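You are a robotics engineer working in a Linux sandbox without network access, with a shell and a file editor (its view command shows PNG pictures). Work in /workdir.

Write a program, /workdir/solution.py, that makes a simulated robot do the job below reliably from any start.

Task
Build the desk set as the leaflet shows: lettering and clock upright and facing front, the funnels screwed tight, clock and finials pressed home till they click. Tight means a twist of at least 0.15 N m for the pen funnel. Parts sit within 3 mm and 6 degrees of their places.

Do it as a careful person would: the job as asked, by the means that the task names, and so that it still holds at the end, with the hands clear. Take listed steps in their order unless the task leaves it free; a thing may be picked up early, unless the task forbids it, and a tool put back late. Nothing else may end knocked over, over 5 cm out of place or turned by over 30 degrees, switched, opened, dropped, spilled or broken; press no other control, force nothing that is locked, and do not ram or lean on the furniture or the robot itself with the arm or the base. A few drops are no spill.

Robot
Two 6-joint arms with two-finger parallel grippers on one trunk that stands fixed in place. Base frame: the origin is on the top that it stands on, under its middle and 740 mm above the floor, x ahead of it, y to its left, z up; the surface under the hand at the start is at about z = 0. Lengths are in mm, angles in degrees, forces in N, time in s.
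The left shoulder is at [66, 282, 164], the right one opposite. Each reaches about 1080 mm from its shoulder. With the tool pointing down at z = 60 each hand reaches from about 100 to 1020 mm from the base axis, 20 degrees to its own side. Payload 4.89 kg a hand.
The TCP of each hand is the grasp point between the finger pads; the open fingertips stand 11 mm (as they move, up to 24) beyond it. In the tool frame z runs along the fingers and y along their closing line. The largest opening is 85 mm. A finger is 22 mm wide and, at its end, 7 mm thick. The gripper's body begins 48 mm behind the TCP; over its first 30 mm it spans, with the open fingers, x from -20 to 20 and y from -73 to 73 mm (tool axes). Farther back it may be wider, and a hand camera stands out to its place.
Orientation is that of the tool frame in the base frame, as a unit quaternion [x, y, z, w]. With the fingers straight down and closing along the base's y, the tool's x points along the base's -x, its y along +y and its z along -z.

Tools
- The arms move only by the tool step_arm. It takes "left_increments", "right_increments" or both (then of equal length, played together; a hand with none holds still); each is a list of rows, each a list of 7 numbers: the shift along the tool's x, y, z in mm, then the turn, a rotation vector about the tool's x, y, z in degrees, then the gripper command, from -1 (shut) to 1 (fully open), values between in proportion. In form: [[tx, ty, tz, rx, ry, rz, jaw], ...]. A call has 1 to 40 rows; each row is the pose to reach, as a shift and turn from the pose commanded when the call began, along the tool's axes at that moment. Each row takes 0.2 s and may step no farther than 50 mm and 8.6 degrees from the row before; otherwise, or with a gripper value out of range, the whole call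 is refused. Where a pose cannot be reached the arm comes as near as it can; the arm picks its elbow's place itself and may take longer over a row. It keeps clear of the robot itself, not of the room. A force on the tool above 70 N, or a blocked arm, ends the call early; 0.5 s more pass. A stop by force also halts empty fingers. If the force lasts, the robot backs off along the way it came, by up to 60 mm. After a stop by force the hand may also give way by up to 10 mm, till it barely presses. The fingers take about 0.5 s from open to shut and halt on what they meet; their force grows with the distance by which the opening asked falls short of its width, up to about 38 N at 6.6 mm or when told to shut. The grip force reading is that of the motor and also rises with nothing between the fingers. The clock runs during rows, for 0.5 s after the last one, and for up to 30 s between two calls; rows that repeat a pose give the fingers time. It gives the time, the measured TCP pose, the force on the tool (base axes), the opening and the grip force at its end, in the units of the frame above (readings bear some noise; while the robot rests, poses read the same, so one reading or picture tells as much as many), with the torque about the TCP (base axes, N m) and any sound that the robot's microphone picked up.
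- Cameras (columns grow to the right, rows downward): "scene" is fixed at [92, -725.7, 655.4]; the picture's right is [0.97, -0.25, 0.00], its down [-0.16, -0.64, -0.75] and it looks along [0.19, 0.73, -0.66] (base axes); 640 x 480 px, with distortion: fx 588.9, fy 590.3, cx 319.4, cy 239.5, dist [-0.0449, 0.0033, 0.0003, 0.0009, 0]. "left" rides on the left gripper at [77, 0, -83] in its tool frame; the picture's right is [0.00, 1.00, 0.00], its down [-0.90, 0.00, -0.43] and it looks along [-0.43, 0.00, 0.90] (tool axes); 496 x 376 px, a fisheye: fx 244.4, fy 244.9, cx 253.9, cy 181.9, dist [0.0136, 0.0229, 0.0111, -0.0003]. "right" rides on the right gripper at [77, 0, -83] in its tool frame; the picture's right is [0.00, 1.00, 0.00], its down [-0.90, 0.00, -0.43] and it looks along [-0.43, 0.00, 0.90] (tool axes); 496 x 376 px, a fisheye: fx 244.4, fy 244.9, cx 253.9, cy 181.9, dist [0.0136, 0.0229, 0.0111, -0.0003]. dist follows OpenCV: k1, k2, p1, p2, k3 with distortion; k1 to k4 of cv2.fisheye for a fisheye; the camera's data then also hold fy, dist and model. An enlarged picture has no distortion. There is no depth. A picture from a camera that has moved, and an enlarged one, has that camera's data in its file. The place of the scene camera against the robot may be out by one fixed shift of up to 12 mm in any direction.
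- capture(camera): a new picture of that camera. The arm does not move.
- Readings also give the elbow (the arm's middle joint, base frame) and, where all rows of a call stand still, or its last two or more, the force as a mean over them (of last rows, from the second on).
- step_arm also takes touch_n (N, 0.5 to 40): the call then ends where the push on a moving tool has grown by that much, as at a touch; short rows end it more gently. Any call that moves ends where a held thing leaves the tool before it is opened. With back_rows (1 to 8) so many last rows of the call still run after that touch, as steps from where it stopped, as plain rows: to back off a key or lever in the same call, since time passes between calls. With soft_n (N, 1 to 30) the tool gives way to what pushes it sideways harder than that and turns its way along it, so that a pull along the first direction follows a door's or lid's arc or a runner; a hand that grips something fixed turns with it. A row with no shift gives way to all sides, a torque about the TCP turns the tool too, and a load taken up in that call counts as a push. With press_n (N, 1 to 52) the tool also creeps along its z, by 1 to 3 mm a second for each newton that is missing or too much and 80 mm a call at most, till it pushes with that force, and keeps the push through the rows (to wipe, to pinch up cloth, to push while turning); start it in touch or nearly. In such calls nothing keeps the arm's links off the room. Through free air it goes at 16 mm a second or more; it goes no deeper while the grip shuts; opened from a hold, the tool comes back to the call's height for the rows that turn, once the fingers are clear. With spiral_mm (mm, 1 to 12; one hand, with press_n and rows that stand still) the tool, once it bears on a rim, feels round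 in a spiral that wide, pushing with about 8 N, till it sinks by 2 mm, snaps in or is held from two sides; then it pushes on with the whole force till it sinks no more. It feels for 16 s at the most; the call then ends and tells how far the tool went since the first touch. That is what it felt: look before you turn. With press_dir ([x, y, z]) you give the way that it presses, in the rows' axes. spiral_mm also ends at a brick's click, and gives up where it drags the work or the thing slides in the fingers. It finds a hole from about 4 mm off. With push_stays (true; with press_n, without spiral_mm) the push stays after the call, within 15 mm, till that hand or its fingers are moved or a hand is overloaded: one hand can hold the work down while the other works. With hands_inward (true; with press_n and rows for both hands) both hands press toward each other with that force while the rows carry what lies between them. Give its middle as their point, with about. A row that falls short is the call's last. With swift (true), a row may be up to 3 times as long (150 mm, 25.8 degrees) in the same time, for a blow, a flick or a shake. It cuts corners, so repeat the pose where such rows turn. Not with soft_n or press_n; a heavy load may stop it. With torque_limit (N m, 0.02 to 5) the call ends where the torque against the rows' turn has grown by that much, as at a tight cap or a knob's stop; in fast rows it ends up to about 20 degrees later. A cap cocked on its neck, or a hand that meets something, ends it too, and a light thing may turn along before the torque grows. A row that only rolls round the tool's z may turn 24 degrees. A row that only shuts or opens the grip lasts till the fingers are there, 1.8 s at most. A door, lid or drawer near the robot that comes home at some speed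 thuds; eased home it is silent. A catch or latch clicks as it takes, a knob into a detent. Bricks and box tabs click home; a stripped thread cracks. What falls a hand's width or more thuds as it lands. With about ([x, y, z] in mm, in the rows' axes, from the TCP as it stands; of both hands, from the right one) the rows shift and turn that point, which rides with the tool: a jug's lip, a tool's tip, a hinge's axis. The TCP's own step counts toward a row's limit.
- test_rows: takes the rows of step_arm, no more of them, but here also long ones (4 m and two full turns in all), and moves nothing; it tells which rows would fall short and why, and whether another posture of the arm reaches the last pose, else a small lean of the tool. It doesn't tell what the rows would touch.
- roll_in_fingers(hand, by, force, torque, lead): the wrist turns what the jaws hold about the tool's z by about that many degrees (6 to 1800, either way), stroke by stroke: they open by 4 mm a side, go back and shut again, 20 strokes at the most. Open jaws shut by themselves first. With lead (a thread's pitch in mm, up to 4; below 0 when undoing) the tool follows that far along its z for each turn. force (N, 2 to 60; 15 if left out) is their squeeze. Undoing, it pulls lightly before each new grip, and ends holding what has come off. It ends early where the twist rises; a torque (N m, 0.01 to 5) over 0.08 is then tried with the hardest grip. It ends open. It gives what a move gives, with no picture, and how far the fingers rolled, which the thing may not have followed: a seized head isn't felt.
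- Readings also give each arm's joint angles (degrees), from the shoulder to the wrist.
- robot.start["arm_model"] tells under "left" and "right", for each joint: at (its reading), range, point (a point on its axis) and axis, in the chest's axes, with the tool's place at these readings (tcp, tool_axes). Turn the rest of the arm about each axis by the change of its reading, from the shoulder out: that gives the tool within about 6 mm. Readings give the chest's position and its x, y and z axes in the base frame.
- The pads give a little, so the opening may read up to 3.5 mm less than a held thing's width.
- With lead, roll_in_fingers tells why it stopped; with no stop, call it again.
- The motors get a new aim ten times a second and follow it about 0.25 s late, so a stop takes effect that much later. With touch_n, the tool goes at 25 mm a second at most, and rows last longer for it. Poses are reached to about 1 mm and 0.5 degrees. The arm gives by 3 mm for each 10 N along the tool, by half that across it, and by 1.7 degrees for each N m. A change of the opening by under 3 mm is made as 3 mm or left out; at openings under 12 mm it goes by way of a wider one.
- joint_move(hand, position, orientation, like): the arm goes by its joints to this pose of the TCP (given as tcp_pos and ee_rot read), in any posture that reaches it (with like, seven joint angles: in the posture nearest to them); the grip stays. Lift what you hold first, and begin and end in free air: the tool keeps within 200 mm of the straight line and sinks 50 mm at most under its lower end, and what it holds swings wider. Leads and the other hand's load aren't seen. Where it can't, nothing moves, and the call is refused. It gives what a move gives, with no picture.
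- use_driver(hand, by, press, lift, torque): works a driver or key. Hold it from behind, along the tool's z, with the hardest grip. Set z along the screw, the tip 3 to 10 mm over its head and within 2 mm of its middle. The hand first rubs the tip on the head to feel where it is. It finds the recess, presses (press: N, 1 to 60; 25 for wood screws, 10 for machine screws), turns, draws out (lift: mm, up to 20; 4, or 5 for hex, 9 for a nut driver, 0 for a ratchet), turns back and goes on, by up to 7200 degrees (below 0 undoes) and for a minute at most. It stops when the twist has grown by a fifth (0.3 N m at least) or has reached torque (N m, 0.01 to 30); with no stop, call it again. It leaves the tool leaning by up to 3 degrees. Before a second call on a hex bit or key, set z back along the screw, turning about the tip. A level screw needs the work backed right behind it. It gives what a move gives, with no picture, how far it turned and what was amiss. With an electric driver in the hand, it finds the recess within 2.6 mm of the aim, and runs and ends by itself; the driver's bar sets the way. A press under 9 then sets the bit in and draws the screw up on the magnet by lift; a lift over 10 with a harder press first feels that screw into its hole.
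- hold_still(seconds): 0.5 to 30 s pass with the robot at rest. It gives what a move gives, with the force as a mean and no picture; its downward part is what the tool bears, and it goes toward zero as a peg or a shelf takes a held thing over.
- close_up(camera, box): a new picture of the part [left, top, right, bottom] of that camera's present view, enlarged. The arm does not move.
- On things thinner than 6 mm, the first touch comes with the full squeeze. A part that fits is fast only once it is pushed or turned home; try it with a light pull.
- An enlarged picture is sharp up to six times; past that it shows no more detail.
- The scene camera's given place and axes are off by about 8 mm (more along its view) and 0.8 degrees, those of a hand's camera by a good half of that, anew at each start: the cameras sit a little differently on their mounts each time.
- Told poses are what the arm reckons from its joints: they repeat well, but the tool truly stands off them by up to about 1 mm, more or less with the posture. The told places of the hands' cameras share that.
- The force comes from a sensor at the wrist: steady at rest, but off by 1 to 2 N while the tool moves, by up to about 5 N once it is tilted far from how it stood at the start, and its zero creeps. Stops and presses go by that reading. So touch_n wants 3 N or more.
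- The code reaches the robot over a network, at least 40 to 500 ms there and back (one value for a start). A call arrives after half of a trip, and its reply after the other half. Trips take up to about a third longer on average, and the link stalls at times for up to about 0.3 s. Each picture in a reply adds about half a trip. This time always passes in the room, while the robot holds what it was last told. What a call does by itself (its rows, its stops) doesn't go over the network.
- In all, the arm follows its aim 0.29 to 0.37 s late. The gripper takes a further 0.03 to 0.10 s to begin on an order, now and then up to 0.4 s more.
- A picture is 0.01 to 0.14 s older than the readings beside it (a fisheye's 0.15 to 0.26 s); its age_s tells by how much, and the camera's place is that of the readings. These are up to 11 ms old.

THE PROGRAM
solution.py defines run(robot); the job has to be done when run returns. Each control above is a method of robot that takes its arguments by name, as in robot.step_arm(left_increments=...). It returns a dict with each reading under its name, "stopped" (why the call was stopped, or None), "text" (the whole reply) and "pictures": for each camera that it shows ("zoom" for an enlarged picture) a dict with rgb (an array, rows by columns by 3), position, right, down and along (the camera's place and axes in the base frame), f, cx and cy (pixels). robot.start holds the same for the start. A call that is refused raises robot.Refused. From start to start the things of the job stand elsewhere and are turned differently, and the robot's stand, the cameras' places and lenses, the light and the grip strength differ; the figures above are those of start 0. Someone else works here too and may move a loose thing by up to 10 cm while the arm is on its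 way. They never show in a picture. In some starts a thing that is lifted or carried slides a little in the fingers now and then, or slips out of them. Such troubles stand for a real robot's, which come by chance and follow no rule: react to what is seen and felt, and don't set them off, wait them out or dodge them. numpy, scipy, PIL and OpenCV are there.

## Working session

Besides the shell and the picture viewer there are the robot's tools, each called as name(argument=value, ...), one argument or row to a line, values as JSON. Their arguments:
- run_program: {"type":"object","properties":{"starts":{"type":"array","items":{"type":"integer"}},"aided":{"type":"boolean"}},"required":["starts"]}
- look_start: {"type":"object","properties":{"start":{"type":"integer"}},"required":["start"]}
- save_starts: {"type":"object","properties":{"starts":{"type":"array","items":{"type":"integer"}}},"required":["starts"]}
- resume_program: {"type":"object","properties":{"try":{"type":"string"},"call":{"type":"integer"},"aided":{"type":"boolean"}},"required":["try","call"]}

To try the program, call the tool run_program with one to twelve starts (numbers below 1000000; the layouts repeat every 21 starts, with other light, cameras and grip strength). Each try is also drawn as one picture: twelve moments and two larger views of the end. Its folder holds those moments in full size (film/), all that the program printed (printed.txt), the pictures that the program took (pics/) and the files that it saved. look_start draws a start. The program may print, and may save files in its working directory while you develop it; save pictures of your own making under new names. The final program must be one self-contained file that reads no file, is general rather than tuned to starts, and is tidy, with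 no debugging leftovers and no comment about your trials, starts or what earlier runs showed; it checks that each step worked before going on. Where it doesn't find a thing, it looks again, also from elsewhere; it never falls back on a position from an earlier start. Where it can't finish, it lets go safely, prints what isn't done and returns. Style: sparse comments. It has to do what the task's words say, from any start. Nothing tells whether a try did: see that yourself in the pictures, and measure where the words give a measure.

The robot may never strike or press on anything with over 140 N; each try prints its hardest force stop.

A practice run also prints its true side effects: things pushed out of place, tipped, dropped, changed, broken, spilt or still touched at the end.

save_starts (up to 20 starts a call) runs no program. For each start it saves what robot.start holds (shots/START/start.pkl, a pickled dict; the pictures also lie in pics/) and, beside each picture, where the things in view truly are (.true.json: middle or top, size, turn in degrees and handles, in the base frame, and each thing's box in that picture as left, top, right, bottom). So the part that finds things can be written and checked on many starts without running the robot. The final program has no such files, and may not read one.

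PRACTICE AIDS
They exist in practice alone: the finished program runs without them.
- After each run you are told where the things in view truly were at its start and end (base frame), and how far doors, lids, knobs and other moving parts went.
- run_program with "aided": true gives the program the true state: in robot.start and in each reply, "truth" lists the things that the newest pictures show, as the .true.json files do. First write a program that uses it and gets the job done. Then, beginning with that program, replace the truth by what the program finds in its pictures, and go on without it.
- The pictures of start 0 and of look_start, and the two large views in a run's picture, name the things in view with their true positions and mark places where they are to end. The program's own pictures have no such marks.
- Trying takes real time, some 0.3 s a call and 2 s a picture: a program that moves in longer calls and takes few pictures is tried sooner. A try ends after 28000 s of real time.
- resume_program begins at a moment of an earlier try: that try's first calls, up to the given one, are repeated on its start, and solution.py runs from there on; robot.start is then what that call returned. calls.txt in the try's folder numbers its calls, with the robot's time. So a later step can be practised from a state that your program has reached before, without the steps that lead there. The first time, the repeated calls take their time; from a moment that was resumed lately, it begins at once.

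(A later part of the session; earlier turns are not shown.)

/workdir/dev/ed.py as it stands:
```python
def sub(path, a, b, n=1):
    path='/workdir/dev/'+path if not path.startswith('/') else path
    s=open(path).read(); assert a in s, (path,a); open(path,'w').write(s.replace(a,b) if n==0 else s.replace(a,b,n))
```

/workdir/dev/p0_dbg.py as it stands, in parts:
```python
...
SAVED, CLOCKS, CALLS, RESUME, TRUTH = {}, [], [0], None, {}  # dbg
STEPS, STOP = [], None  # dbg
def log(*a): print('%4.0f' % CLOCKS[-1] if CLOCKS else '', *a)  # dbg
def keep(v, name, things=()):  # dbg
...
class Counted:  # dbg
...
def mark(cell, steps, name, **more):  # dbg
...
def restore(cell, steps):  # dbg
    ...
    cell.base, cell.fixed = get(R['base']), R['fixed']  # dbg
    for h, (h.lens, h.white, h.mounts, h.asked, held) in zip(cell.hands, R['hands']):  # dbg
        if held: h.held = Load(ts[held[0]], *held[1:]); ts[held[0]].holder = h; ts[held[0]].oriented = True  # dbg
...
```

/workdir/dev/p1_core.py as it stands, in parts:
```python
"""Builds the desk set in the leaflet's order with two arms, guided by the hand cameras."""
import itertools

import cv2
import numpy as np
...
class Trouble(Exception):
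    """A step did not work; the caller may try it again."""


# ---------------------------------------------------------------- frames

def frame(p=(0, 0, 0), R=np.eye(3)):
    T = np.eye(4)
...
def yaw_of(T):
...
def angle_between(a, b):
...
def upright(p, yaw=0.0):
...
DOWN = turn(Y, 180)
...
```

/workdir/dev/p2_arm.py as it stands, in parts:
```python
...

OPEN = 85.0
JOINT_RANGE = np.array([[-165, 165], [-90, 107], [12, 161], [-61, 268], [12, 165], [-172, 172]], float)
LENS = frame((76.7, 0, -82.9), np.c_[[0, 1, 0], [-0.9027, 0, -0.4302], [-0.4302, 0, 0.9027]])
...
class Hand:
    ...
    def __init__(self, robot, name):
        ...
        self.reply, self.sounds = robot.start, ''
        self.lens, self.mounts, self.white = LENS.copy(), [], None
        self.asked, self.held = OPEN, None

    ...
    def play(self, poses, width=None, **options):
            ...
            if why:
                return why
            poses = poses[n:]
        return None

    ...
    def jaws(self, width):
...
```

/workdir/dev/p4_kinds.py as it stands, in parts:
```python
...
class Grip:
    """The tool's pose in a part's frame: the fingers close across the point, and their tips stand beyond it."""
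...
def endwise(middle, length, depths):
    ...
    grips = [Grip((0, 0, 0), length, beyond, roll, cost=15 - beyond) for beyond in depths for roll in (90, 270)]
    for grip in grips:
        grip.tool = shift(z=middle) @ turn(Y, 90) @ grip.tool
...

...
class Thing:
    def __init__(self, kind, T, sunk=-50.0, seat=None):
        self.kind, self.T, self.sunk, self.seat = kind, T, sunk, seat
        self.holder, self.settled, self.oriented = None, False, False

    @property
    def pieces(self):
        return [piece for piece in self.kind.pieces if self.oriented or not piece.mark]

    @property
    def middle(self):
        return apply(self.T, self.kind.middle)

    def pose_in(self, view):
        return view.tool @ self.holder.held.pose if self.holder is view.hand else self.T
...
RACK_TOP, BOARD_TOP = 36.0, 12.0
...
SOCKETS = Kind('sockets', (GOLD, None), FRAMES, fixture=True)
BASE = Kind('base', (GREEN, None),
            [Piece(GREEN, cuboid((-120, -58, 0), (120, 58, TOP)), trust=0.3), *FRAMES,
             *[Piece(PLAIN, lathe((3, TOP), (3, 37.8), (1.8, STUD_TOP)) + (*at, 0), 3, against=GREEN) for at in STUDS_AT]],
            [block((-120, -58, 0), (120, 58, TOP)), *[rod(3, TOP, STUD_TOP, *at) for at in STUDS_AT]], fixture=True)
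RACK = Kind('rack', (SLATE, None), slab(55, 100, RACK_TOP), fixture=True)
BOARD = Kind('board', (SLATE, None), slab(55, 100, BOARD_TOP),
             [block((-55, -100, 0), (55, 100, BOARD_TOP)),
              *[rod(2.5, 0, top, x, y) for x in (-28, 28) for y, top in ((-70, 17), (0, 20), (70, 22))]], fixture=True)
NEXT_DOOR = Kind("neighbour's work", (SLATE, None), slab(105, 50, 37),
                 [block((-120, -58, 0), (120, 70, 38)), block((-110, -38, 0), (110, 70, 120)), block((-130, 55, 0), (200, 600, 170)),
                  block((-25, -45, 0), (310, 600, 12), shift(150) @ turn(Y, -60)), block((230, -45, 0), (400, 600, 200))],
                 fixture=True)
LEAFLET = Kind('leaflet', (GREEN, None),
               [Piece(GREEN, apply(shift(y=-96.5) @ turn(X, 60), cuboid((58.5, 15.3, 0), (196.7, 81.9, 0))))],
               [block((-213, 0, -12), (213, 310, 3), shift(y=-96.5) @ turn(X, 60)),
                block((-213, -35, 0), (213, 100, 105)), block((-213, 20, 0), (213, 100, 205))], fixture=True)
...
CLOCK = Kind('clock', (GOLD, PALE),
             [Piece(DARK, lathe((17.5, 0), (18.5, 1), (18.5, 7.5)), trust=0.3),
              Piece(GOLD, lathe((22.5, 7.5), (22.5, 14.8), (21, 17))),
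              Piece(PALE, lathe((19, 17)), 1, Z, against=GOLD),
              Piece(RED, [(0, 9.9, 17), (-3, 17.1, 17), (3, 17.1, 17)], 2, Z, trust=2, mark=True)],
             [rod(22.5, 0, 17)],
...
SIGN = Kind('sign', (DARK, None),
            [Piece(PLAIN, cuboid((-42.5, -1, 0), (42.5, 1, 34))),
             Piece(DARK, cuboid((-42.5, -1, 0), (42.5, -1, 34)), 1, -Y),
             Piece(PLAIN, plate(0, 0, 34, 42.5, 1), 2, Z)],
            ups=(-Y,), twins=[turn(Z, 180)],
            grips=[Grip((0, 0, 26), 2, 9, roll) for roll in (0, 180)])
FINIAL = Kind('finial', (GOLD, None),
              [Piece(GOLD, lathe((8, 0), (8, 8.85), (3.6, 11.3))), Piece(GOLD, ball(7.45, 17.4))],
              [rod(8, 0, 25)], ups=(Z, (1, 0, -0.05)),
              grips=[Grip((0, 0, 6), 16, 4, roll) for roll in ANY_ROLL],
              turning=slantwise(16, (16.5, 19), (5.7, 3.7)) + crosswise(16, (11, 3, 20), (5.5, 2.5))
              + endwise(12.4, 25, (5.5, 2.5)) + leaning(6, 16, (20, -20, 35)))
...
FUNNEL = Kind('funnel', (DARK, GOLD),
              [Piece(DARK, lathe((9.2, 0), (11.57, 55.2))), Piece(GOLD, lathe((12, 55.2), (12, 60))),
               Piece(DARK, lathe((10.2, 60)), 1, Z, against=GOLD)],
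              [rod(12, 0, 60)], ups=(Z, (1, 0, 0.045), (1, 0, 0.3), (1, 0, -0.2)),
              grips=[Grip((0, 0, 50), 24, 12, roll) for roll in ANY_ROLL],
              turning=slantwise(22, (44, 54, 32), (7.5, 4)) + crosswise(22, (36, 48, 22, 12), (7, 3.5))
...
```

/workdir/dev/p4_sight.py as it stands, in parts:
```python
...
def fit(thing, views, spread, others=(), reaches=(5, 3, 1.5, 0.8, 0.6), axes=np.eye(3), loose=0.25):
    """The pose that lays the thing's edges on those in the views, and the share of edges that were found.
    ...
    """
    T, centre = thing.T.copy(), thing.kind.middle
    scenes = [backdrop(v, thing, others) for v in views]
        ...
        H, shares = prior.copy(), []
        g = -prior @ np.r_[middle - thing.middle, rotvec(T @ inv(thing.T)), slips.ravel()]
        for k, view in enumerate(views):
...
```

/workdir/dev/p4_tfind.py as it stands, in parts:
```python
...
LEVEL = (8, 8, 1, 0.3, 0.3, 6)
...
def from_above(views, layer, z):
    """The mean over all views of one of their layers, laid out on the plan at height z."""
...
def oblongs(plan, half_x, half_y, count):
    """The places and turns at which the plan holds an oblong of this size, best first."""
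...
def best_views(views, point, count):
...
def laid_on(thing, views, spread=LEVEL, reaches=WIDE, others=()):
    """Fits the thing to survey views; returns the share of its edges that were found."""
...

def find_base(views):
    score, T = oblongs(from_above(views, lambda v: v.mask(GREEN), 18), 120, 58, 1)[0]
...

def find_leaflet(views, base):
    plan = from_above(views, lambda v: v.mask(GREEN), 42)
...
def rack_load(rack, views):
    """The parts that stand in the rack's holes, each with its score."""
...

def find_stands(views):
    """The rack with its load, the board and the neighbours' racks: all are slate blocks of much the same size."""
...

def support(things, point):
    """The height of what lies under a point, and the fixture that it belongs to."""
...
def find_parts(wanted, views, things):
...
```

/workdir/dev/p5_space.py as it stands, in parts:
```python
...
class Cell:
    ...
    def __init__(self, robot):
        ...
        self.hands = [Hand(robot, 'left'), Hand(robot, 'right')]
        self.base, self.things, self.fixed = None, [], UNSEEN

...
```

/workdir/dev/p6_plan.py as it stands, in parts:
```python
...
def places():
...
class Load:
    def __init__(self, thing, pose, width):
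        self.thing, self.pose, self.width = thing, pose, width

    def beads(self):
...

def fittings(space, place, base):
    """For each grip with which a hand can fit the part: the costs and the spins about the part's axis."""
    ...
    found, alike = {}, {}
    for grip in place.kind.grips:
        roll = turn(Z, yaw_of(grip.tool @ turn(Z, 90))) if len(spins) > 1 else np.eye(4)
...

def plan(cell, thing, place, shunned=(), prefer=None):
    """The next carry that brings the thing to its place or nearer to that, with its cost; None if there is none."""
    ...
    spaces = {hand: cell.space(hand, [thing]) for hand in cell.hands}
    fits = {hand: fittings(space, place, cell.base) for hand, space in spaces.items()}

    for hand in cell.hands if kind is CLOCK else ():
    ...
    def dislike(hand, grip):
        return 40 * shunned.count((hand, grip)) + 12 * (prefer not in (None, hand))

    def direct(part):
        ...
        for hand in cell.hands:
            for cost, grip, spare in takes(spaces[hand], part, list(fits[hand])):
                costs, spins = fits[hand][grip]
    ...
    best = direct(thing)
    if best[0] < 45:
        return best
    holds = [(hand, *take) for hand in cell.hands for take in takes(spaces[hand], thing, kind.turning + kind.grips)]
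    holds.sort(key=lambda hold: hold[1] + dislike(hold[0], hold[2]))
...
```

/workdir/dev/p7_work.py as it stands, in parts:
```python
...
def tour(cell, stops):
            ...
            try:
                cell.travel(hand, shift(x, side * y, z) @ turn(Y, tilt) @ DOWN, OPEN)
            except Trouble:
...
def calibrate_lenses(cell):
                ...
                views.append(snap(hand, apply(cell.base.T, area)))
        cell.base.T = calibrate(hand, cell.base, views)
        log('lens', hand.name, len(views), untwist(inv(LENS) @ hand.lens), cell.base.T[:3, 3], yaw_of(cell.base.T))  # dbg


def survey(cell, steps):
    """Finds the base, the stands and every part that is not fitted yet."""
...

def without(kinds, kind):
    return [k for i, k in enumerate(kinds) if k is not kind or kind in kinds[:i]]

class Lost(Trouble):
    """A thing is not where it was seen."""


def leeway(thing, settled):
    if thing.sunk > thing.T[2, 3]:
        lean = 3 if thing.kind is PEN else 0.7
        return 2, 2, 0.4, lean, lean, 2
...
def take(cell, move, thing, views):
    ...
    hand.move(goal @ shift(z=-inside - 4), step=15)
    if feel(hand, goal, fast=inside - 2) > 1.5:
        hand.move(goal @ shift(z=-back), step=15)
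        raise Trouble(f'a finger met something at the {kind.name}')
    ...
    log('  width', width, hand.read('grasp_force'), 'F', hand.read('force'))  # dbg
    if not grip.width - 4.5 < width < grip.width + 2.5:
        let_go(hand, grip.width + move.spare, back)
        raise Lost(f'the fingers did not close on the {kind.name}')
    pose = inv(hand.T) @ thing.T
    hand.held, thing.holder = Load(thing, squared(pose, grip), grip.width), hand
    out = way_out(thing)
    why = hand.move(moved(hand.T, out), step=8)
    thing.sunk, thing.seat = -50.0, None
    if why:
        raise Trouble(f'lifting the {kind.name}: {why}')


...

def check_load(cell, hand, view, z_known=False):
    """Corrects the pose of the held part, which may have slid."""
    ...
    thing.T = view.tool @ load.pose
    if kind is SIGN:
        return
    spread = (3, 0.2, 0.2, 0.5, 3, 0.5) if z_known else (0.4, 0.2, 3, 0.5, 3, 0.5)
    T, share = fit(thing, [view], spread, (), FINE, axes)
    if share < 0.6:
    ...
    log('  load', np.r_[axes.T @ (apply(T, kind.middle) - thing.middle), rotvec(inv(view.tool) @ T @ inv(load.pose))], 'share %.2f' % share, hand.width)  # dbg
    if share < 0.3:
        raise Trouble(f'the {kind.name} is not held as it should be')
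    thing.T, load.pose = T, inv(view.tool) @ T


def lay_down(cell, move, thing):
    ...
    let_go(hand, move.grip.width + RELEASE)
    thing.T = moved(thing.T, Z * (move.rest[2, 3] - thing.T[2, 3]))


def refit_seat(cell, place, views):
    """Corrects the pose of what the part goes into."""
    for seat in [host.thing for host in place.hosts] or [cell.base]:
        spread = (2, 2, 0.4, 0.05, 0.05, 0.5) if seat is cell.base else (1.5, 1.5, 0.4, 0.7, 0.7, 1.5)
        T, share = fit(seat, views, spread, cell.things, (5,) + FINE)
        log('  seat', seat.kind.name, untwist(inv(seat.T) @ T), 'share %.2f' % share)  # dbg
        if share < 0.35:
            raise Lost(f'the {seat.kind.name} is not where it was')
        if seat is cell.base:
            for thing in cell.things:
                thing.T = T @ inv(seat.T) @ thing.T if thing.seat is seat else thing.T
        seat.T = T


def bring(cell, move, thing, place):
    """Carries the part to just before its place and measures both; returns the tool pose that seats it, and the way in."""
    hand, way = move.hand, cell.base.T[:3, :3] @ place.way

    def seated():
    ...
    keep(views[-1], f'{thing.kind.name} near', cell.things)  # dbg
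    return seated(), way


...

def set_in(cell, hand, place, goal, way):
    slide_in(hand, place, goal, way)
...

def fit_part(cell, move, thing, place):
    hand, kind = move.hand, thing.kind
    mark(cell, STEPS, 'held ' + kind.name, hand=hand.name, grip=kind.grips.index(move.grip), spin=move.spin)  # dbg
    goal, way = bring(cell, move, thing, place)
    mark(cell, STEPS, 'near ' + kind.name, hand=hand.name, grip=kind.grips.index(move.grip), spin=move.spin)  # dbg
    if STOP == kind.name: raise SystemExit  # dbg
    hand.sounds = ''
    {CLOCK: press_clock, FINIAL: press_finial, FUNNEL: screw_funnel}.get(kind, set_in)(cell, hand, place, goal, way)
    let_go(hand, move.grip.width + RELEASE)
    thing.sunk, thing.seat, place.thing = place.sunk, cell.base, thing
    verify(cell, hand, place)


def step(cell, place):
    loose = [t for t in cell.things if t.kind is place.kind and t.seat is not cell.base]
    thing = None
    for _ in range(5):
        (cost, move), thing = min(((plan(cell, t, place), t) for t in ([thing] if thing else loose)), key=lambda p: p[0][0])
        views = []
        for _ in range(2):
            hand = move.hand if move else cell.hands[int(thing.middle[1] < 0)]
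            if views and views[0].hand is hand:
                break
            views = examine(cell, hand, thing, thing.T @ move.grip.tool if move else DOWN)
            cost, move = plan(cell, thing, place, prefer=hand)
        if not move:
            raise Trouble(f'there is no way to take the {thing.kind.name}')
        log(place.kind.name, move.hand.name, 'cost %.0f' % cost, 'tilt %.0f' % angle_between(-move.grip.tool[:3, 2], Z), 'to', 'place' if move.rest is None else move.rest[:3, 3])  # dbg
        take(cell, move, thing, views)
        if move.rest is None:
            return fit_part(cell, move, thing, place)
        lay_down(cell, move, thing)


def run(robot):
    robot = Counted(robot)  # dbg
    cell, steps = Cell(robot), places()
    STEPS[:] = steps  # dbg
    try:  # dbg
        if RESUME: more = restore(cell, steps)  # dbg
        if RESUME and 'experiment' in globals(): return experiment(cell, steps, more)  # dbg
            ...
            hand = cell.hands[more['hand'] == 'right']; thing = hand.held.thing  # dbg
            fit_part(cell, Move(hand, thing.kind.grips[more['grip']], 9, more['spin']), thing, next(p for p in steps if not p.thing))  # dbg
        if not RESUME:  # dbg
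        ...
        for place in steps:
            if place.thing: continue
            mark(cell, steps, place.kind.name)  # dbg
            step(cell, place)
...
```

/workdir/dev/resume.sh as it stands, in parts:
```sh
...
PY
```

View /tmp/o.png

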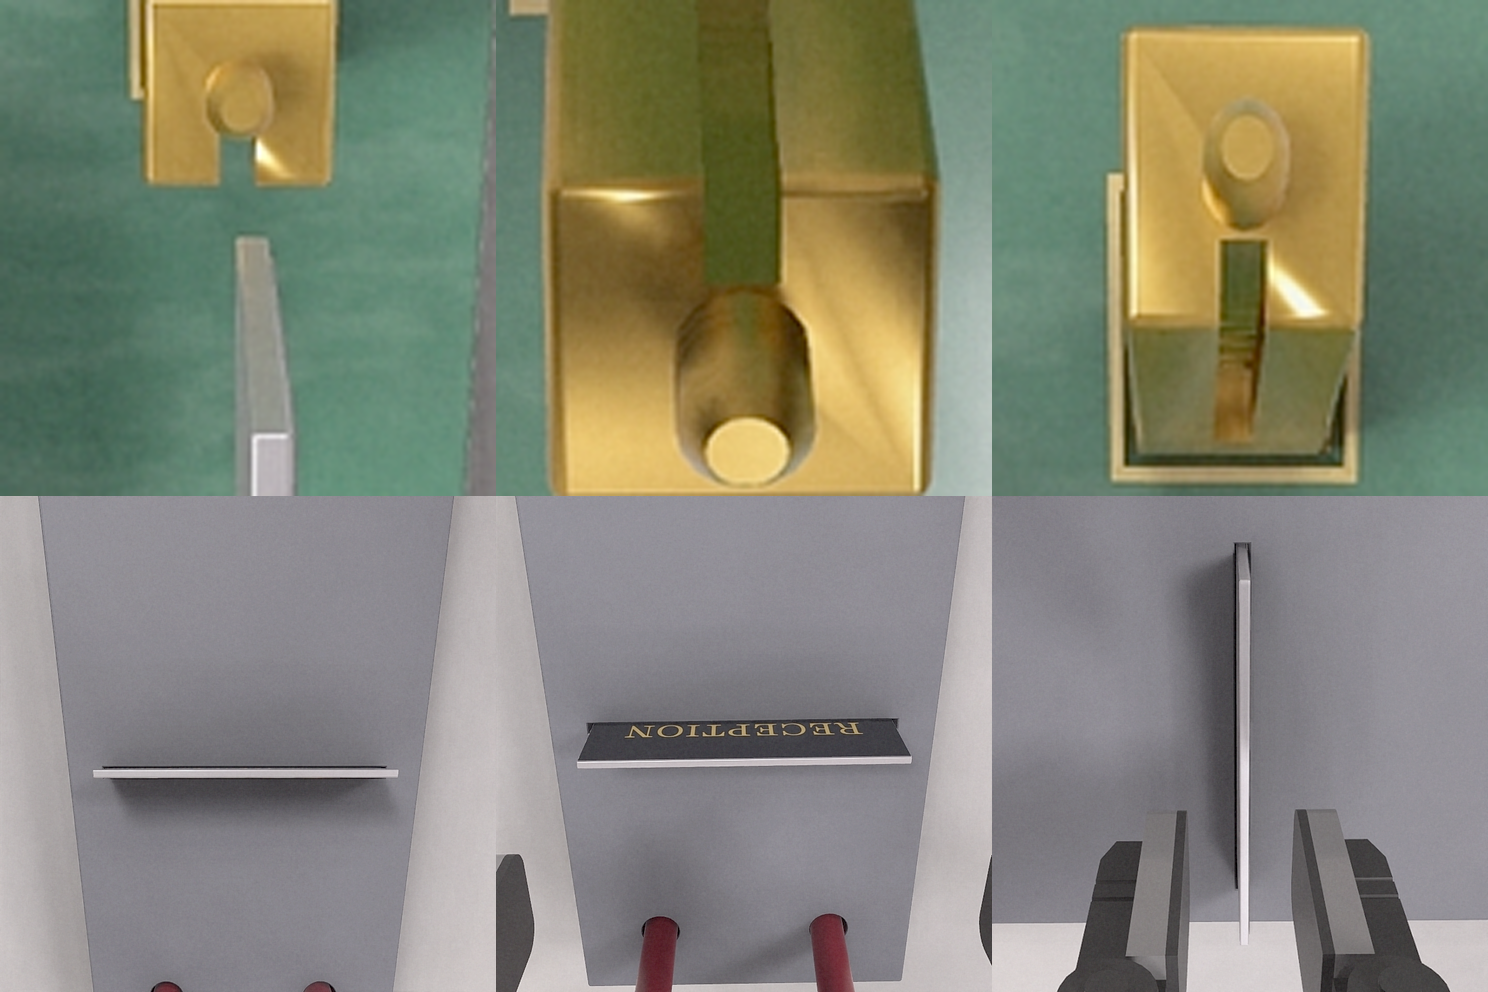

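```bash
cd /workdir; cat > /tmp/e.py <<'EOF'
from ed import sub
sub('p4_kinds.py','''    def pose_in(self, view):''','''    @property
    def pivot(self):
        """The point of the part about which it may lean: in its hole, if it stands in one."""
        depth = self.sunk - self.T[2, 3]
        return Z * depth / 2 if depth > 0 else self.kind.middle

    def pose_in(self, view):''')
sub('p4_sight.py','T, centre = thing.T.copy(), thing.kind.middle','T, centre = thing.T.copy(), thing.pivot')
sub('p4_sight.py','np.r_[middle - thing.middle, rotvec','np.r_[middle - apply(thing.T, centre), rotvec')
sub('p7_work.py','''    if kind is SIGN:
        return
    spread = (3, 0.2, 0.2, 0.5, 3, 0.5) if z_known else (0.4, 0.2, 3, 0.5, 3, 0.5)
''','''    spread = (0.4, 0.2, 3, 0.5, 3, 0.5)
''')
sub('p7_work.py','def check_load(cell, hand, view, z_known=False):','def check_load(hand, view):')
sub('p7_work.py','check_load(cell, hand, view','check_load(hand, view',0)
s=open('/workdir/dev/p7_work.py').read()
a=s.index('def refit_seat'); b=s.index('def bring')
s=s[:a]+'''def refit_seat(cell, place, views):
    """Corrects the pose of the base and of the parts that the next one goes into."""
    base, before = cell.base, cell.base.T
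    base.T, share = fit(base, views, (2, 2, 0.4, 0.05, 0.05, 0.5), cell.things, (5,) + FINE)
    log('  base', untwist(inv(before) @ base.T), 'share %.2f' % share)  # dbg
    for thing in cell.things:
        thing.T = base.T @ inv(before) @ thing.T if thing.seat is base else thing.T
    for host in place.hosts:
        host.thing.T = base.T @ host.pose
        host.thing.T, share = fit(host.thing, views, (0.3, 0.3, 0.2, 1, 1, 1), cell.things, FINE)
        log('  host', untwist(inv(base.T @ host.pose) @ host.thing.T), 'share %.2f' % share)  # dbg
        if share < 0.35:
            break
    if share < 0.35:
        raise Lost(f'the seat of the {place.kind.name} is not where it was')


'''+s[b:]
a=s.index('def set_in'); b=s.index('def fit_part')
s=s[:a]+'''def slot_sign(cell, hand, place, views):
    """The slots have no lead-in, so one lower corner goes in after the other, each lined up by eye."""
    side = np.sign(hand.held.pose[0, 0])
    area = np.vstack([extent(host.thing, 2) for host in place.hosts])

    def mouths():
        return place.goal(cell.base) @ shift(z=place.depth)

    def aim(lean, reach, height, aside=0.0, yaw=0.0):
        first_corner = shift(side * reach, aside, height) @ turn(Z, -side * yaw) @ turn(Y, side * lean)
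        return mouths() @ first_corner @ shift(-side * 42.5) @ inv(hand.held.pose)

    for end, lean, reach, height in (side, 9.5, 41, 2), (-side, 5, 42.9, -5.4):
        for aside in (0, 0, 0.5, -0.5, 1, -1, 1.5, -1.5):
            for _ in range(4):
                goal = aim(lean, reach, height, *((aside, 0) if end == side else (0, aside / 1.48)))
                hand.play([moved(goal, 3 * Z), moved(goal, 1.5 * Z), goal])
                view = snap(hand, np.vstack([area, extent(hand.held.thing, 3, hand.T @ hand.held.pose)]))
                check_load(hand, view)
                refit_seat(cell, place, views + [view])
                keep(view, 'sign corner', cell.things)  # dbg
                corner = apply(inv(mouths()) @ hand.T @ hand.held.pose, (end * 42.5, 0, 0))
                log('  corner', end, aside, corner)  # dbg
                if abs(corner[1] - aside) < 0.2:
                    break
            why = hand.move(moved(hand.T, -(corner[2] + 3.5) * Z), step=0.6, touch_n=3)
            log('  dip', why, apply(inv(mouths()) @ hand.T @ hand.held.pose, (end * 42.5, 0, 0)), hand.read('force'), hand.read('wrist_torque'))  # dbg
            if not why:
                break
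        else:
            raise Trouble('the sign does not find its slots')
        if end == side:
            hand.move(aim(lean, reach + 0.5, -5.4))
    hand.move(aim(0, 42.5, -12), step=3)
    why = hand.play(line(hand.T, aim(0, 42.5, -place.depth), 2.0), soft_n=1, touch_n=6)
    log('  down', why, untwist(inv(aim(0, 42.5, -place.depth)) @ hand.T), hand.read('force'))  # dbg


def set_in(cell, hand, place, goal, way):
    slide_in(hand, place, goal, way)
    if short_of(hand, goal, way) > 2.5:
        raise Trouble(f'the {place.kind.name} does not go in')


def verify(cell, hand, place):
    thing = place.thing
    thing.T = goal = place.goal(cell.base)
    view = snap(hand, extent(thing, 10))
    thing.T, share = fit(thing, [view], (0.5, 0.5, 1.5, 1.5, 1.5, 2), cell.things, FINE)
    keep(view, f'{thing.kind.name} done', cell.things)  # dbg
    log('  verify', untwist(inv(goal) @ thing.T), 'share %.2f' % share)  # dbg


'''+s[b:]
s=s.replace("    return seated(), way\n","    return seated(), way, views\n").replace("goal, way = bring(","goal, way, views = bring(")
s=s.replace("    {CLOCK: press_clock,","    slot_sign(cell, hand, place, views) if kind is SIGN else {CLOCK: press_clock,")
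s=s.replace("            if place.thing: continue\n","            if place.thing or place.kind.name in SKIP: continue\n")
s=s.replace("next(p for p in steps if not p.thing)","next(p for p in steps if not p.thing and p.kind is thing.kind)")
open('/workdir/dev/p7_work.py','w').write(s)
sub('p0_dbg.py','STEPS, STOP = [], None','STEPS, STOP, SKIP = [], None, ()')
EOF
./py /tmp/e.py; dev/resume.sh 016 63; echo "SKIP = ('clock case', 'clock')" >> solution.py; python3 tab.py 0 20 | head -30 | cut -c1-250
```

```text
ckpt 63 clock case
== 0
finial: [143, -198, 25] y-65 t0; [167, -248, 25] y-65 t0 | rosette: [289, -327, 5] y51 t0; [448, -266, 5] y-15 t0 | case: [413, -100, 11] y152 t0 | insert: [382, 77, 9] y121 t0 | pen: [431, 262, 81] y-81 t2; [441, 208, 81] y-81 t2 | leaflet: [599, -1
== 1
finial: [209, -261, 19] y-100 t93; [222, -208, 25] y-83 t0 | rosette: [361, -372, 5] y-64 t0; [448, -300, 5] y87 t0 | case: [424, -19, 11] y-155 t0 | insert: [115, 2, 9] y-124 t0 | pen: [358, 179, 81] y-100 t2; [366, 233, 81] y-100 t2 | leaflet: [589
== 2
finial: [250, -232, 20] y22 t93; [266, -305, 25] y-83 t0 | rosette: [185, -295, 5] y91 t0; [474, -328, 5] y110 t0 | case: [406, -58, 11] y-40 t0 | insert: [401, 88, 9] y-78 t0 | pen: [312, 60, 81] y-101 t2; [320, 114, 81] y-101 t2 | leaflet: [597, 18
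== 3
finial: [244, -263, 25] y-90 t0; [259, -210, 19] y22 t95 | rosette: [265, -367, 5] y14 t0; [448, -121, 5] y38 t0 | case: [271, 67, 11] y5 t0 | insert: [386, 68, 9] y61 t0 | pen: [344, 183, 81] y-98 t2; [350, 237, 81] y-98 t2 | leaflet: [614, 36, 133]
== 4
finial: [237, -195, 25] y-88 t0; [239, -251, 25] y-88 t0 | rosette: [477, -343, 5] y139 t0 | case: [431, -72, 11] y176 t0 | insert: [447, 35, 9] y-77 t0 | pen: [371, 260, 81] y-80 t2; [382, 207, 81] y-80 t2 | leaflet: [596, -33, 133] y-90 t0 | sign: 
== 5
finial: [170, -328, 25] y-73 t0; [171, -383, 19] y-172 t93 | rosette: [-26, -202, 5] y178 t0; [81, -107, 5] y173 t0 | case: [362, -31, 11] y151 t0 | insert: [182, 301, 9] y-132 t0 | pen: [345, 190, 81] y-85 t2; [351, 136, 81] y-85 t2 | leaflet: [565,
== 6
finial: [282, -284, 25] y-86 t0; [294, -235, 20] y37 t93 | rosette: [155, -130, 5] y92 t0; [392, -376, 5] y126 t0 | case: [420, -10, 11] y101 t0 | insert: [139, -38, 9] y92 t0 | pen: [401, 274, 81] y-73 t2; [418, 223, 81] y-73 t2 | leaflet: [613, -10
== 7
finial: [226, -363, 19] y-172 t93; [231, -291, 25] y-87 t0 | rosette: [115, -100, 5] y110 t0; [153, -367, 5] y-88 t0 | case: [385, -118, 11] y26 t0 | insert: [370, 26, 9] y120 t0 | pen: [255, 218, 81] y-68 t2; [277, 168, 81] y-68 t2 | sign: [195, 166
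== 8
finial: [286, -364, 19] y-155 t93; [286, -294, 25] y-78 t0 | rosette: [166, -310, 5] y95 t0; [381, -363, 14] y-98 t42 | case: [340, -104, 11] y19 t0 | insert: [438, 31, 9] y10 t0 | pen: [388, 242, 81] y-70 t2; [409, 191, 81] y-70 t2 | leaflet: [604, 
== 9
finial: [197, -219, 25] y-103 t0; [210, -164, 25] y-103 t0 | rosette: [128, -51, 5] y174 t0; [406, -114, 5] y-29 t0 | case: [154, 40, 11] y15 t0 | insert: [420, -29, 9] y105 t0 | pen: [340, 287, 81] y-76 t2; [355, 235, 81] y-76 t2 | leaflet: [595, 43
== 10
finial: [206, -312, 20] y145 t93; [239, -375, 25] y-77 t0 | rosette: [328, -125, 5] y-180 t0; [478, -356, 5] y166 t0 | case: [411, -191, 11] y80 t0 | insert: [370, 16, 9] y96 t0 | pen: [403, 231, 81] y-74 t2; [419, 180, 81] y-74 t2 | leaflet: [616, -
== 11
finial: [293, -315, 25] y-91 t0; [294, -259, 25] y-91 t0 | rosette: [350, -393, 5] y143 t0; [413, -82, 5] y108 t0 | case: [315, -101, 11] y-27 t0 | insert: [398, 17, 9] y108 t0 | pen: [325, 135, 81] y-92 t2; [325, 189, 81] y-92 t2 | leaflet: [561, 55
== 12
finial: [185, -296, 19] y-23 t93; [194, -257, 25] y-90 t0 | rosette: [132, -289, 5] y156 t0; [257, -237, 17] y10 t0 | case: [87, -158, 11] y-85 t0 | insert: [370, -395, 9] y66 t0 | pen: [237, 132, 81] y-107 t2; [251, 184, 81] y-107 t2 | leaflet: [531
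== 13
finial: [234, -205, 25] y-90 t0; [247, -241, 19] y-111 t93 | rosette: [255, -340, 5] y123 t0; [358, -353, 5] y-122 t0 | case: [403, 30, 11] y-21 t0 | pen: [399, 255, 81] y-82 t2; [408, 202, 81] y-82 t2 | leaflet: [625, -49, 133] y-89 t0 | rack: [328,
== 14
finial: [283, -350, 25] y-83 t0; [297, -387, 19] y-110 t93 | rosette: [156, -301, 5] y77 t0; [331, -313, 14] y-39 t44 | case: [320, -221, 11] y68 t0 | insert: [358, -76, 9] y-35 t0 | pen: [321, 144, 81] y-79 t2; [333, 91, 81] y-79 t2 | sign: [253, 10Exception ignored on flushing sys.stdout:
BrokenPipeError: [Errno 32] Broken pipe
```

resume_program(
  try="016_start3",
  call=63,
)

```text
start 3: the program crashed; ended at 198 s after 54 calls; force stops 0; side effects: none; picture: runs/023_start3/film.png
truly, at the start (base frame, mm): marble base middle [135.0, -31.0, 20.0], turned 86.0 degrees; brass rosette middle [448.0, -121.0, 5.0], turned 38.0 degrees; desk pen middle [350.0, 237.0, 81.0], turned -98.0 degrees; slotted pillar middle [202.0, 260.0, 51.0], turned -98.0 degrees; brass rosette middle [265.0, -367.0, 5.0], turned 14.0 degrees; desk pen middle [344.0, 183.0, 81.0], turned -98.0 degrees; slotted pillar middle [194.0, 204.0, 51.0], turned 172.0 degrees; engraved sign middle [272.0, 222.0, 41.0], turned -98.0 degrees; clock case middle [271.0, 67.0, 11.0], turned 5.0 degrees; pen funnel middle [384.0, -207.0, 42.0], turned -90.0 degrees; ball finial middle [259.0, -210.0, 19.0], turned 22.0 degrees; pen funnel middle [384.0, -263.0, 42.0], turned -90.0 degrees; ball finial middle [244.0, -263.0, 25.0], turned -90.0 degrees; clock insert middle [386.0, 68.0, 9.0], turned 61.0 degrees; desk set leaflet middle [614.0, 36.0, 133.0], turned -93.0 degrees; trim board middle [314.0, -235.0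, 11.0], turned -90.0 degrees
truly, at the end (base frame, mm): marble base middle [135.0, -31.0, 20.0], turned 86.0 degrees; brass rosette middle [448.0, -121.0, 5.0], turned 38.0 degrees; desk pen middle [350.0, 237.0, 81.0], turned -98.0 degrees; slotted pillar middle [171.0, 12.0, 39.0], turned -94.0 degrees; desk pen middle [344.0, 183.0, 81.0], turned -98.0 degrees; slotted pillar middle [166.0, -79.0, 39.0], turned 87.0 degrees; engraved sign middle [273.0, 222.0, 41.0], turned -98.0 degrees; clock case middle [271.0, 67.0, 11.0], turned 5.0 degrees; pen funnel middle [384.0, -207.0, 42.0], turned -90.0 degrees; ball finial middle [259.0, -210.0, 19.0], turned 22.0 degrees; pen funnel middle [384.0, -263.0, 42.0], turned -90.0 degrees; clock insert middle [386.0, 68.0, 9.0], turned 61.0 degrees; desk set rack middle [272.0, 222.0, 18.0], turned -98.0 degrees; desk set leaflet middle [614.0, 36.0, 133.0], turned -93.0 degrees
  0.51  0.44  0.01 -0.01  0.03] share 0.99
 136 ckpt 79 near pillar
 138   above [ 0.25 -0.12 -0.71  0.02  0.09  0.32]
 140   above [ 0.37 -0.32  0.29  0.09  0.17 -0.25]
 142   slid None short 7.30 [ 1.39  0.43 -7.35  0.09  0.17 -0.25] F [ 0.   0.  -0.2] 
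 144   slid None short 0.10 [ 1.4   0.34 -0.14  0.17  0.09 -0.25] F [1.2 0.8 5.4] 
 148   verify [-0.11  0.1  -0.76  0.12  0.13  0.1 ] share 0.71
 148 ckpt 86 pillar
 154   examined pillar right [0.91] [-0.75  0.99  0.23]
 154   marks [3.9  0.11 0.26 0.11]
 154   at [201.69 259.76  51.4 ] axis [0.   0.01 1.  ] yaw -97.9 share 0.95 False
 154 pillar right cost 6 tilt 0 to place
 156   pre-grasp [ 0.32 -0.01  0.29  0.03 -0.4  -0.04] share 0.96
 160   feel None left 0.06 off [ 0.4  -0.15 -0.07 -0.04  0.02 -0.04] F [0.1 0.3 1. ] 
 162   width 14.0 24.3 F [ 0.1 -0.1  0.6]
 164 ckpt 96 held pillar
 166   base [-0.1  -0.44 -0.21  0.    0.    0.03] share 0.99
 168   load [-0.09  0.18 -0.14 -0.05 -0.5   0.16] share 0.86 14.0
 168   base [ 0.36  0.28  0.22  0.   -0.   -0.1 ] share 0.92
 168 ckpt 100 near pillar
 170   above [ 0.16 -0.25 -0.04  0.22 -0.42 -0.01]
 171   above [ 0.07 -0.14 -0.45 -0.33  0.16 -0.01]
 174   slid None short 2.15 [ 0.14  0.47 -2.15 -0.31  0.65  0.07] F [ 0.1  0.5 -0.2] 
 175   slid None short -0.55 [ 0.22  0.57  0.55 -0.32  0.49  0.07] F [-0.9  0.9  5.7] 
 179   verify [ 0.26 -0.2  -1.15 -0.12  0.36  0.11] share 0.77
 179 ckpt 107 sign
 185   examined sign right [0.96] [-0.01  0.08  0.12]
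 185   marks [4.96 3.6 ]
 185   at [272.7  222.08  41.16] axis [-0. -0.  1.] yaw -97.8 share 0.99 False
 185 sign right cost 7 tilt 0 to place
 191   pre-grasp [ 0.02 -0.43  0.01 -0.18 -0.02  0.  ] share 0.99
 195   feel None left -0.14 off [-0.41  0.2   0.13  0.19 -0.07 -0.31] F [0.3 0.2 0.6] 
 197   width 2.0 17.9 F [-0.1  0.1  0.6]
Traceback (most recent call last):
  File "solution.py", line 1977, in run
    step(cell, place)
    ~~~~^^^^^^^^^^^^^
  File "solution.py", line 1954, in step
    take(cell, move, thing, views)
    ~~~~^^^^^^^^^^^^^^^^^^^^^^^^^^
  File "solution.py", line 1716, in take
    raise Trouble(f'lifting the {kind.name}: {why}')
<run_path>.Trouble: lifting the sign: stopped in row 6 (right hand): the held thing left the tool; the commanded pose is now the measured one
```

```bash
cd /workdir; cat > /tmp/e.py <<'EOF'
from ed import sub
sub('p1_core.py','''    """A step did not work; the caller may try it again."""
''','''    """A step did not work; the caller may try it again."""


class Lost(Trouble):
    """A thing is not where it was seen."""
''')
sub('p7_work.py','''class Lost(Trouble):
    """A thing is not where it was seen."""


''','')
sub('p2_arm.py','''            if why:
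                return why
''','''            if self.held and (self.width < EMPTY or 'left the tool' in (why or '')):
                raise Trouble(f'the {self.held.thing.kind.name} slipped')
            if why:
                return why
''')
sub('p2_arm.py','OPEN = 85.0','OPEN, EMPTY = 85.0, 0.8')
# ---- stands
s=open('/workdir/dev/p4_tfind.py').read()
a=s.index('def find_base'); b=s.index('def find_leaflet')
s=s[:a]+'''def find_base(views, known):
    """The base's pose; a base that is known already is not taken to have been turned round."""
    score, T = oblongs(from_above(views, lambda v: v.mask(GREEN), 18), 120, 58, 1)[0]
    if score < (0.15 if known else 0.3):
        return None
    ways = [Thing(BASE, T @ turn(Z, a)) for a in (0, 180)]
    if known:
        ways = [max(ways, key=lambda way: way.T[:3, 0] @ known.T[:3, 0]), Thing(BASE, known.T)]
    others = [] if known is None else known.load
    shares = [laid_on(base, views) for base in ways]
    marks = [fit(Thing(SOCKETS, b.T), best_views(views, b.middle, 4), LEVEL, reaches=(6, 4, 3, 2, 1), loose=3)[1] for b in ways]
    return ways[int(np.argmax(np.add(marks, shares)))].T


'''.replace("    others = [] if known is None else known.load\n","")+s[b:]
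a=s.index('def find_stands'); b=s.index('def support')
s=s[:a]+'''def find_stands(views, known):
    """The rack with its load, the board and the neighbours' racks: all are slate blocks of much the same size."""
    def as_before(kind, T):
        return sum(t.T[:3, 0] @ T[:3, 0] for t in known if t.kind is kind and np.linalg.norm((t.T - T)[:3, 3]) < 115)

    racks, boards, found = [], [], []
    for score, T in oblongs(from_above(views, lambda v: v.mask(SLATE), 24), 55, 100, 6):
        if score > 0.27 and np.linalg.norm(T[:3, 3]) > 90:
            rack, board = Thing(RACK, T), Thing(BOARD, T)
            laid_on(rack, views)
            boards.append((laid_on(board, views) * score + abs(as_before(BOARD, T)) / 2, T, board))
            for way in (Thing(RACK, rack.T @ turn(Z, a)) for a in (0, 180)):
                load = rack_load(way, views)
                parts = [Thing(SIGN, way.T @ shift(z=24), RACK_TOP, way)] + [thing for seen, thing in load if seen > 0.3]
                racks.append((np.mean([seen for seen, _ in load]) + as_before(RACK, way.T) / 2, T, way, *parts))
    for options in racks, boards:
        worth, T, *things = max(options, key=lambda option: option[0], default=(0, None))
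        if worth > 0.3:
            found += things
            boards[:] = [option for option in boards if option[1] is not T]
    return found + [Thing(NEXT_DOOR, shift(*T[:2, 3]) @ np.diag([1, np.sign(T[1, 3]), 1, 1])) for _, T, _ in boards]


'''+s[b:]
open('/workdir/dev/p4_tfind.py','w').write(s)

s=open('/workdir/dev/p7_work.py').read()
a=s.index('def survey'); b=s.index('def without')
s=s[:a]+'''def move_base(cell, T):
    for thing in cell.things:
        if thing.seat is cell.base:
            thing.T = T @ inv(cell.base.T) @ thing.T
    cell.base.T = T


def survey(cell, steps):
    """Finds the base, the stands and every part that is neither fitted nor held."""
    views = []
    for stops in SURVEY, WIDER_SURVEY:
        views += tour(cell, stops)
        T = find_base(views, cell.base)
        if T is None:
            continue
        cell.base = cell.base or Thing(BASE, T)
        move_base(cell, T)
        if not all(hand.calibrated for hand in cell.hands):
            cell.things = [cell.base]
            calibrate_lenses(cell)
        held = [hand.held.thing for hand in cell.hands if hand.held]
        things = [cell.base, *held, *[place.thing for place in steps if place.thing]]
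        wanted = without([place.kind for place in steps], things)
        for thing in find_stands(views, cell.things):
            if thing.kind.fixture or thing.kind in without(wanted, things[len(things) - len(wanted):] * 0):
                things.append(thing)
                wanted = without(wanted, [thing])
        leaflet = find_leaflet(views, cell.base) or next((t for t in cell.things if t.kind is LEAFLET), None)
        things += [leaflet] if leaflet else []
        parts = find_parts(wanted, views, things)
        cell.things, cell.fixed = things + parts, [] if leaflet else UNSEEN[1:]
        orient_board(cell.things)
        log('found', [(t.kind.name, *t.middle.round().astype(int).tolist()) for t in cell.things if t.seat is not cell.base], 'missing', [k.name for k in without(wanted, parts)])  # dbg
        if leaflet and not without(wanted, parts):
            return
    if not cell.base:
        raise Lost('the base is nowhere to be seen')


def without(kinds, things):
    """The kinds, less one for each of the things."""
    return list((Counter(kinds) - Counter(thing.kind for thing in things)).elements())
'''.replace("without(wanted, things[len(things) - len(wanted):] * 0)","wanted")+s[s.index('\n\ndef leeway'):]
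s=s.replace("cell.travel(hand, shift(x, side * y, z) @ turn(Y, tilt) @ DOWN, OPEN)","cell.travel(hand, shift(x, side * y, z) @ turn(Y, tilt) @ DOWN, None if hand.held else OPEN)")
s=s.replace('''        cell.base.T = calibrate(hand, cell.base, views)
''','''        cell.base.T = calibrate(hand, cell.base, views)
        hand.calibrated = True
''')
s=s.replace('''    base, before = cell.base, cell.base.T
    base.T, share = fit(base, views, (2, 2, 0.4, 0.05, 0.05, 0.5), cell.things, (5,) + FINE)
    log('  base', untwist(inv(before) @ base.T), 'share %.2f' % share)  # dbg
    for thing in cell.things:
        thing.T = base.T @ inv(before) @ thing.T if thing.seat is base else thing.T
''','''    base = cell.base
    T, share = fit(base, views, (2, 2, 0.4, 0.05, 0.05, 0.7), cell.things, (5,) + FINE)
    log('  base', untwist(inv(base.T) @ T), 'share %.2f' % share)  # dbg
    move_base(cell, upright(T[:3, 3], yaw_of(T)))
''')
# take: mark lifted
s=s.replace('''    if feel(hand, goal, fast=inside - 2) > 1.5:
''','''    cell.tried.append((hand, grip))
    if feel(hand, goal, fast=inside - 2) > 1.5:
''')
s=s.replace('''    if not grip.width - 4.5 < width < grip.width + 2.5:
''','''    if not max(grip.width - 4.5, EMPTY) < width < grip.width + 2.5:
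''')
s=s.replace('''    thing.sunk, thing.seat = -50.0, None
    if why:
        raise Trouble(f'lifting the {kind.name}: {why}')
''','''    if why:
        let_go(hand, grip.width + move.spare, back)
        raise Lost(f'the {kind.name} does not lift: {why}')
    thing.sunk, thing.seat, thing.lifted = -50.0, None, True
''')
s=s.replace('''    thing.T = moved(thing.T, Z * (move.rest[2, 3] - thing.T[2, 3]))
''','''    thing.T, thing.lifted = moved(thing.T, Z * (move.rest[2, 3] - thing.T[2, 3])), False
''')
s=s.replace('''    if share < 0.3:
        raise Trouble(f'the {kind.name} is not held as it should be')
    thing.T, load.pose = T, inv(view.tool) @ T
''','''    load.unsure = share < 0.3
    if load.unsure:
        raise Trouble(f'the {kind.name} is not held as it should be')
    slid = np.linalg.norm(apply(T, kind.points) - apply(thing.T, kind.points), axis=1).max()
    thing.T, load.pose = T, inv(view.tool) @ T
    if slid > 5:
        raise Trouble(f'the {kind.name} slid in the fingers')
''')
a=s.index('def fit_part')
s=s[:a]+'''def fit_part(cell, move, thing, place):
    hand, kind = move.hand, thing.kind
    goal, way, views = bring(cell, move, thing, place)
    hand.sounds = ''
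    try:
        if kind is SIGN:
            slot_sign(cell, hand, place, views)
        else:
            {CLOCK: press_clock, FINIAL: press_finial, FUNNEL: screw_funnel}.get(kind, set_in)(cell, hand, place, goal, way)
    except Trouble:
        hand.move(moved(hand.T, -way * (place.standoff - short_of(hand, goal, way))), step=8)
        raise
    let_go(hand, move.grip.width + RELEASE)
    thing.sunk, thing.seat, place.thing = place.sunk, cell.base, thing
    verify(cell, hand, place)


def choose(cell, place):
    """Picks the handiest loose part for the place and looks at it; returns it, the move and the views."""
    loose = [t for t in cell.things if t.kind is place.kind and t.seat is not cell.base]
    if not loose:
        raise Lost(f'no {place.kind.name} is to be seen')
    (_, move), thing = min(((plan(cell, t, place), t) for t in loose), key=lambda p: p[0][0])
    views = []
    for _ in range(2):
        hand = move.hand if move else cell.hands[int(thing.middle[1] < 0)]
        if views and views[0].hand is hand:
            break
        views = examine(cell, hand, thing, thing.T @ move.grip.tool if move else DOWN)
        cost, move = plan(cell, thing, place, prefer=hand)
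    if not move:
        raise Lost(f'there is no way to take the {thing.kind.name}')
    log(place.kind.name, move.hand.name, 'cost %.0f' % cost, 'tilt %.0f' % angle_between(-move.grip.tool[:3, 2], Z), 'to', 'place' if move.rest is None else move.rest[:3, 3])  # dbg
    return thing, move, views


def put_aside(cell, hand):
    """Lowers whatever the hand holds to a bare spot on the table and lets go."""
    thing = hand.held.thing
    for spot in free_spots(cell, thing):
        R = frame(R=hand.T[:3, :3])
        low = moved(R, spot - Z * min(apply(R @ hand.held.pose, thing.kind.points)[:, 2].min(), -30))
        try:
            cell.travel(hand, moved(low, 50 * Z))
        except Trouble:
            continue
        hand.move(moved(low, -30 * Z), step=4, touch_n=4)
        let_go(hand, hand.width + 16, 50)
        break


def carry(cell, place):
    """One carry of a part, to its place or to where it can be taken better."""
    hand = next((hand for hand in cell.hands if hand.held), None)
    if hand:
        thing = hand.held.thing
        thing.T = hand.T @ hand.held.pose
        move = None if hand.held.unsure or thing.kind is not place.kind else plan(cell, thing, place)[1]
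        if not move:
            put_aside(cell, hand)
            raise Lost(f'the {thing.kind.name} had to be put down')
    else:
        thing, move, views = choose(cell, place)
        take(cell, move, thing, views)
    mark(cell, STEPS, 'held ' + thing.kind.name)  # dbg
    if STOP == thing.kind.name: raise SystemExit  # dbg
    if move.rest is None:
        fit_part(cell, move, thing, place)
    else:
        lay_down(cell, move, thing)
    cell.tried = []


def dropped(cell):
    """Forgets loads that are gone; returns whether one of them may have landed anywhere."""
    anywhere = False
    for hand in cell.hands:
        load, hand.held = hand.held, None
        if load and hand.jaws(0) < EMPTY:
            load.thing.holder, anywhere = None, anywhere or load.thing.lifted
        else:
            hand.held = load
    return anywhere


def run(robot):
    robot = Counted(robot)  # dbg
    cell, steps = Cell(robot), places()
    STEPS[:] = steps  # dbg
    unsure, troubles = True, 0
    if RESUME: more, unsure = restore(cell, steps), False  # dbg
    if RESUME and 'experiment' in globals(): return experiment(cell, steps, more)  # dbg
    if not RESUME:  # dbg
        for hand in cell.hands:
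            hand.move(moved(hand.T, Z * max(0, 340 - hand.T[2, 3])))
    while troubles < TROUBLES:
        place = next((place for place in steps if not place.thing and place.kind.name not in SKIP), None)
        if not place:
            break
        try:
            if unsure:
                survey(cell, steps)
            unsure = False
            mark(cell, steps, place.kind.name)  # dbg
            carry(cell, place)
        except Trouble as trouble:
            log('TROUBLE', trouble)
            troubles += 1
            unsure = dropped(cell) or unsure or isinstance(trouble, Lost)
'''
open('/workdir/dev/p7_work.py','w').write(s)
open('/workdir/dev/p8_dbg.py','w').write('''_run = run  # dbg
def run(robot):  # dbg
    try: _run(robot)  # dbg
    except SystemExit: pass  # dbg
    finally: pickle.dump(SAVED, open('x.pkl', 'wb'))  # dbg
''')
sub('p0_dbg.py',"STEPS, STOP, SKIP = [], None, ()","STEPS, STOP, SKIP, TROUBLES = [], None, (), 6")
sub('p0_dbg.py',"    for h, (h.lens,","    for h in cell.hands: h.calibrated = True  # dbg\n    for h, (h.lens,")
sub('p1_core.py','import itertools\n','import itertools\nfrom collections import Counter\n')
sub('p2_arm.py',"self.lens, self.mounts, self.white = LENS.copy(), [], None","self.lens, self.calibrated, self.mounts, self.white = LENS.copy(), False, [], None")
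sub('p4_kinds.py',"self.holder, self.settled, self.oriented = None, False, False","self.holder, self.settled, self.oriented, self.lifted = None, False, False, False")
sub('p5_space.py',"self.base, self.things, self.fixed = None, [], UNSEEN","self.base, self.things, self.fixed, self.tried = None, [], UNSEEN, []")
sub('p6_plan.py','''        self.thing, self.pose, self.width = thing, pose, width
''','''        self.thing, self.pose, self.width, self.unsure = thing, pose, width, False

    def grip(self):
        grip = Grip((0, 0, 0), self.width, 0, 0)
        grip.tool = inv(self.pose)
        return grip
''')
sub('p6_plan.py','def fittings(space, place, base):','def fittings(space, place, base, grips):')
sub('p6_plan.py','for grip in place.kind.grips:','for grip in grips:')
sub('p6_plan.py','def plan(cell, thing, place, shunned=(), prefer=None):','def plan(cell, thing, place, prefer=None):')
sub('p6_plan.py','''    fits = {hand: fittings(space, place, cell.base) for hand, space in spaces.items()}
''','''    present = [thing.holder.held.grip()] if thing.holder else []
    fits = {hand: fittings(space, place, cell.base, kind.grips + present) for hand, space in spaces.items()}
''')
sub('p6_plan.py','''        return 40 * shunned.count((hand, grip)) + 12 * (prefer not in (None, hand))
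''','''        return 15 * cell.tried.count((hand, grip)) + 12 * (prefer not in (None, hand))

    def ways_to_hold(hand, part, grips):
        if part.holder:
            return [(0, grip, RELEASE) for grip in present if grip in grips and hand is part.holder]
        return takes(spaces[hand], part, [grip for grip in grips if grip not in present])
''')
sub('p6_plan.py','in takes(spaces[hand], part, list(fits[hand])):','in ways_to_hold(hand, part, list(fits[hand])):')
sub('p6_plan.py','in takes(spaces[hand], thing, kind.turning + kind.grips)]','in ways_to_hold(hand, thing, kind.turning + kind.grips + present)]')
sub('p6_plan.py','''    if best[0] < 45:''','''    if best[0] < (np.inf if present else 45):''')
EOF
./py /tmp/e.py; dev/resume.sh 016 63; echo "SKIP = ('clock case', 'clock')" >> solution.py; python3 -m pyflakes solution.py 2>/dev/null | head
```

```text
ckpt 63 clock case
```

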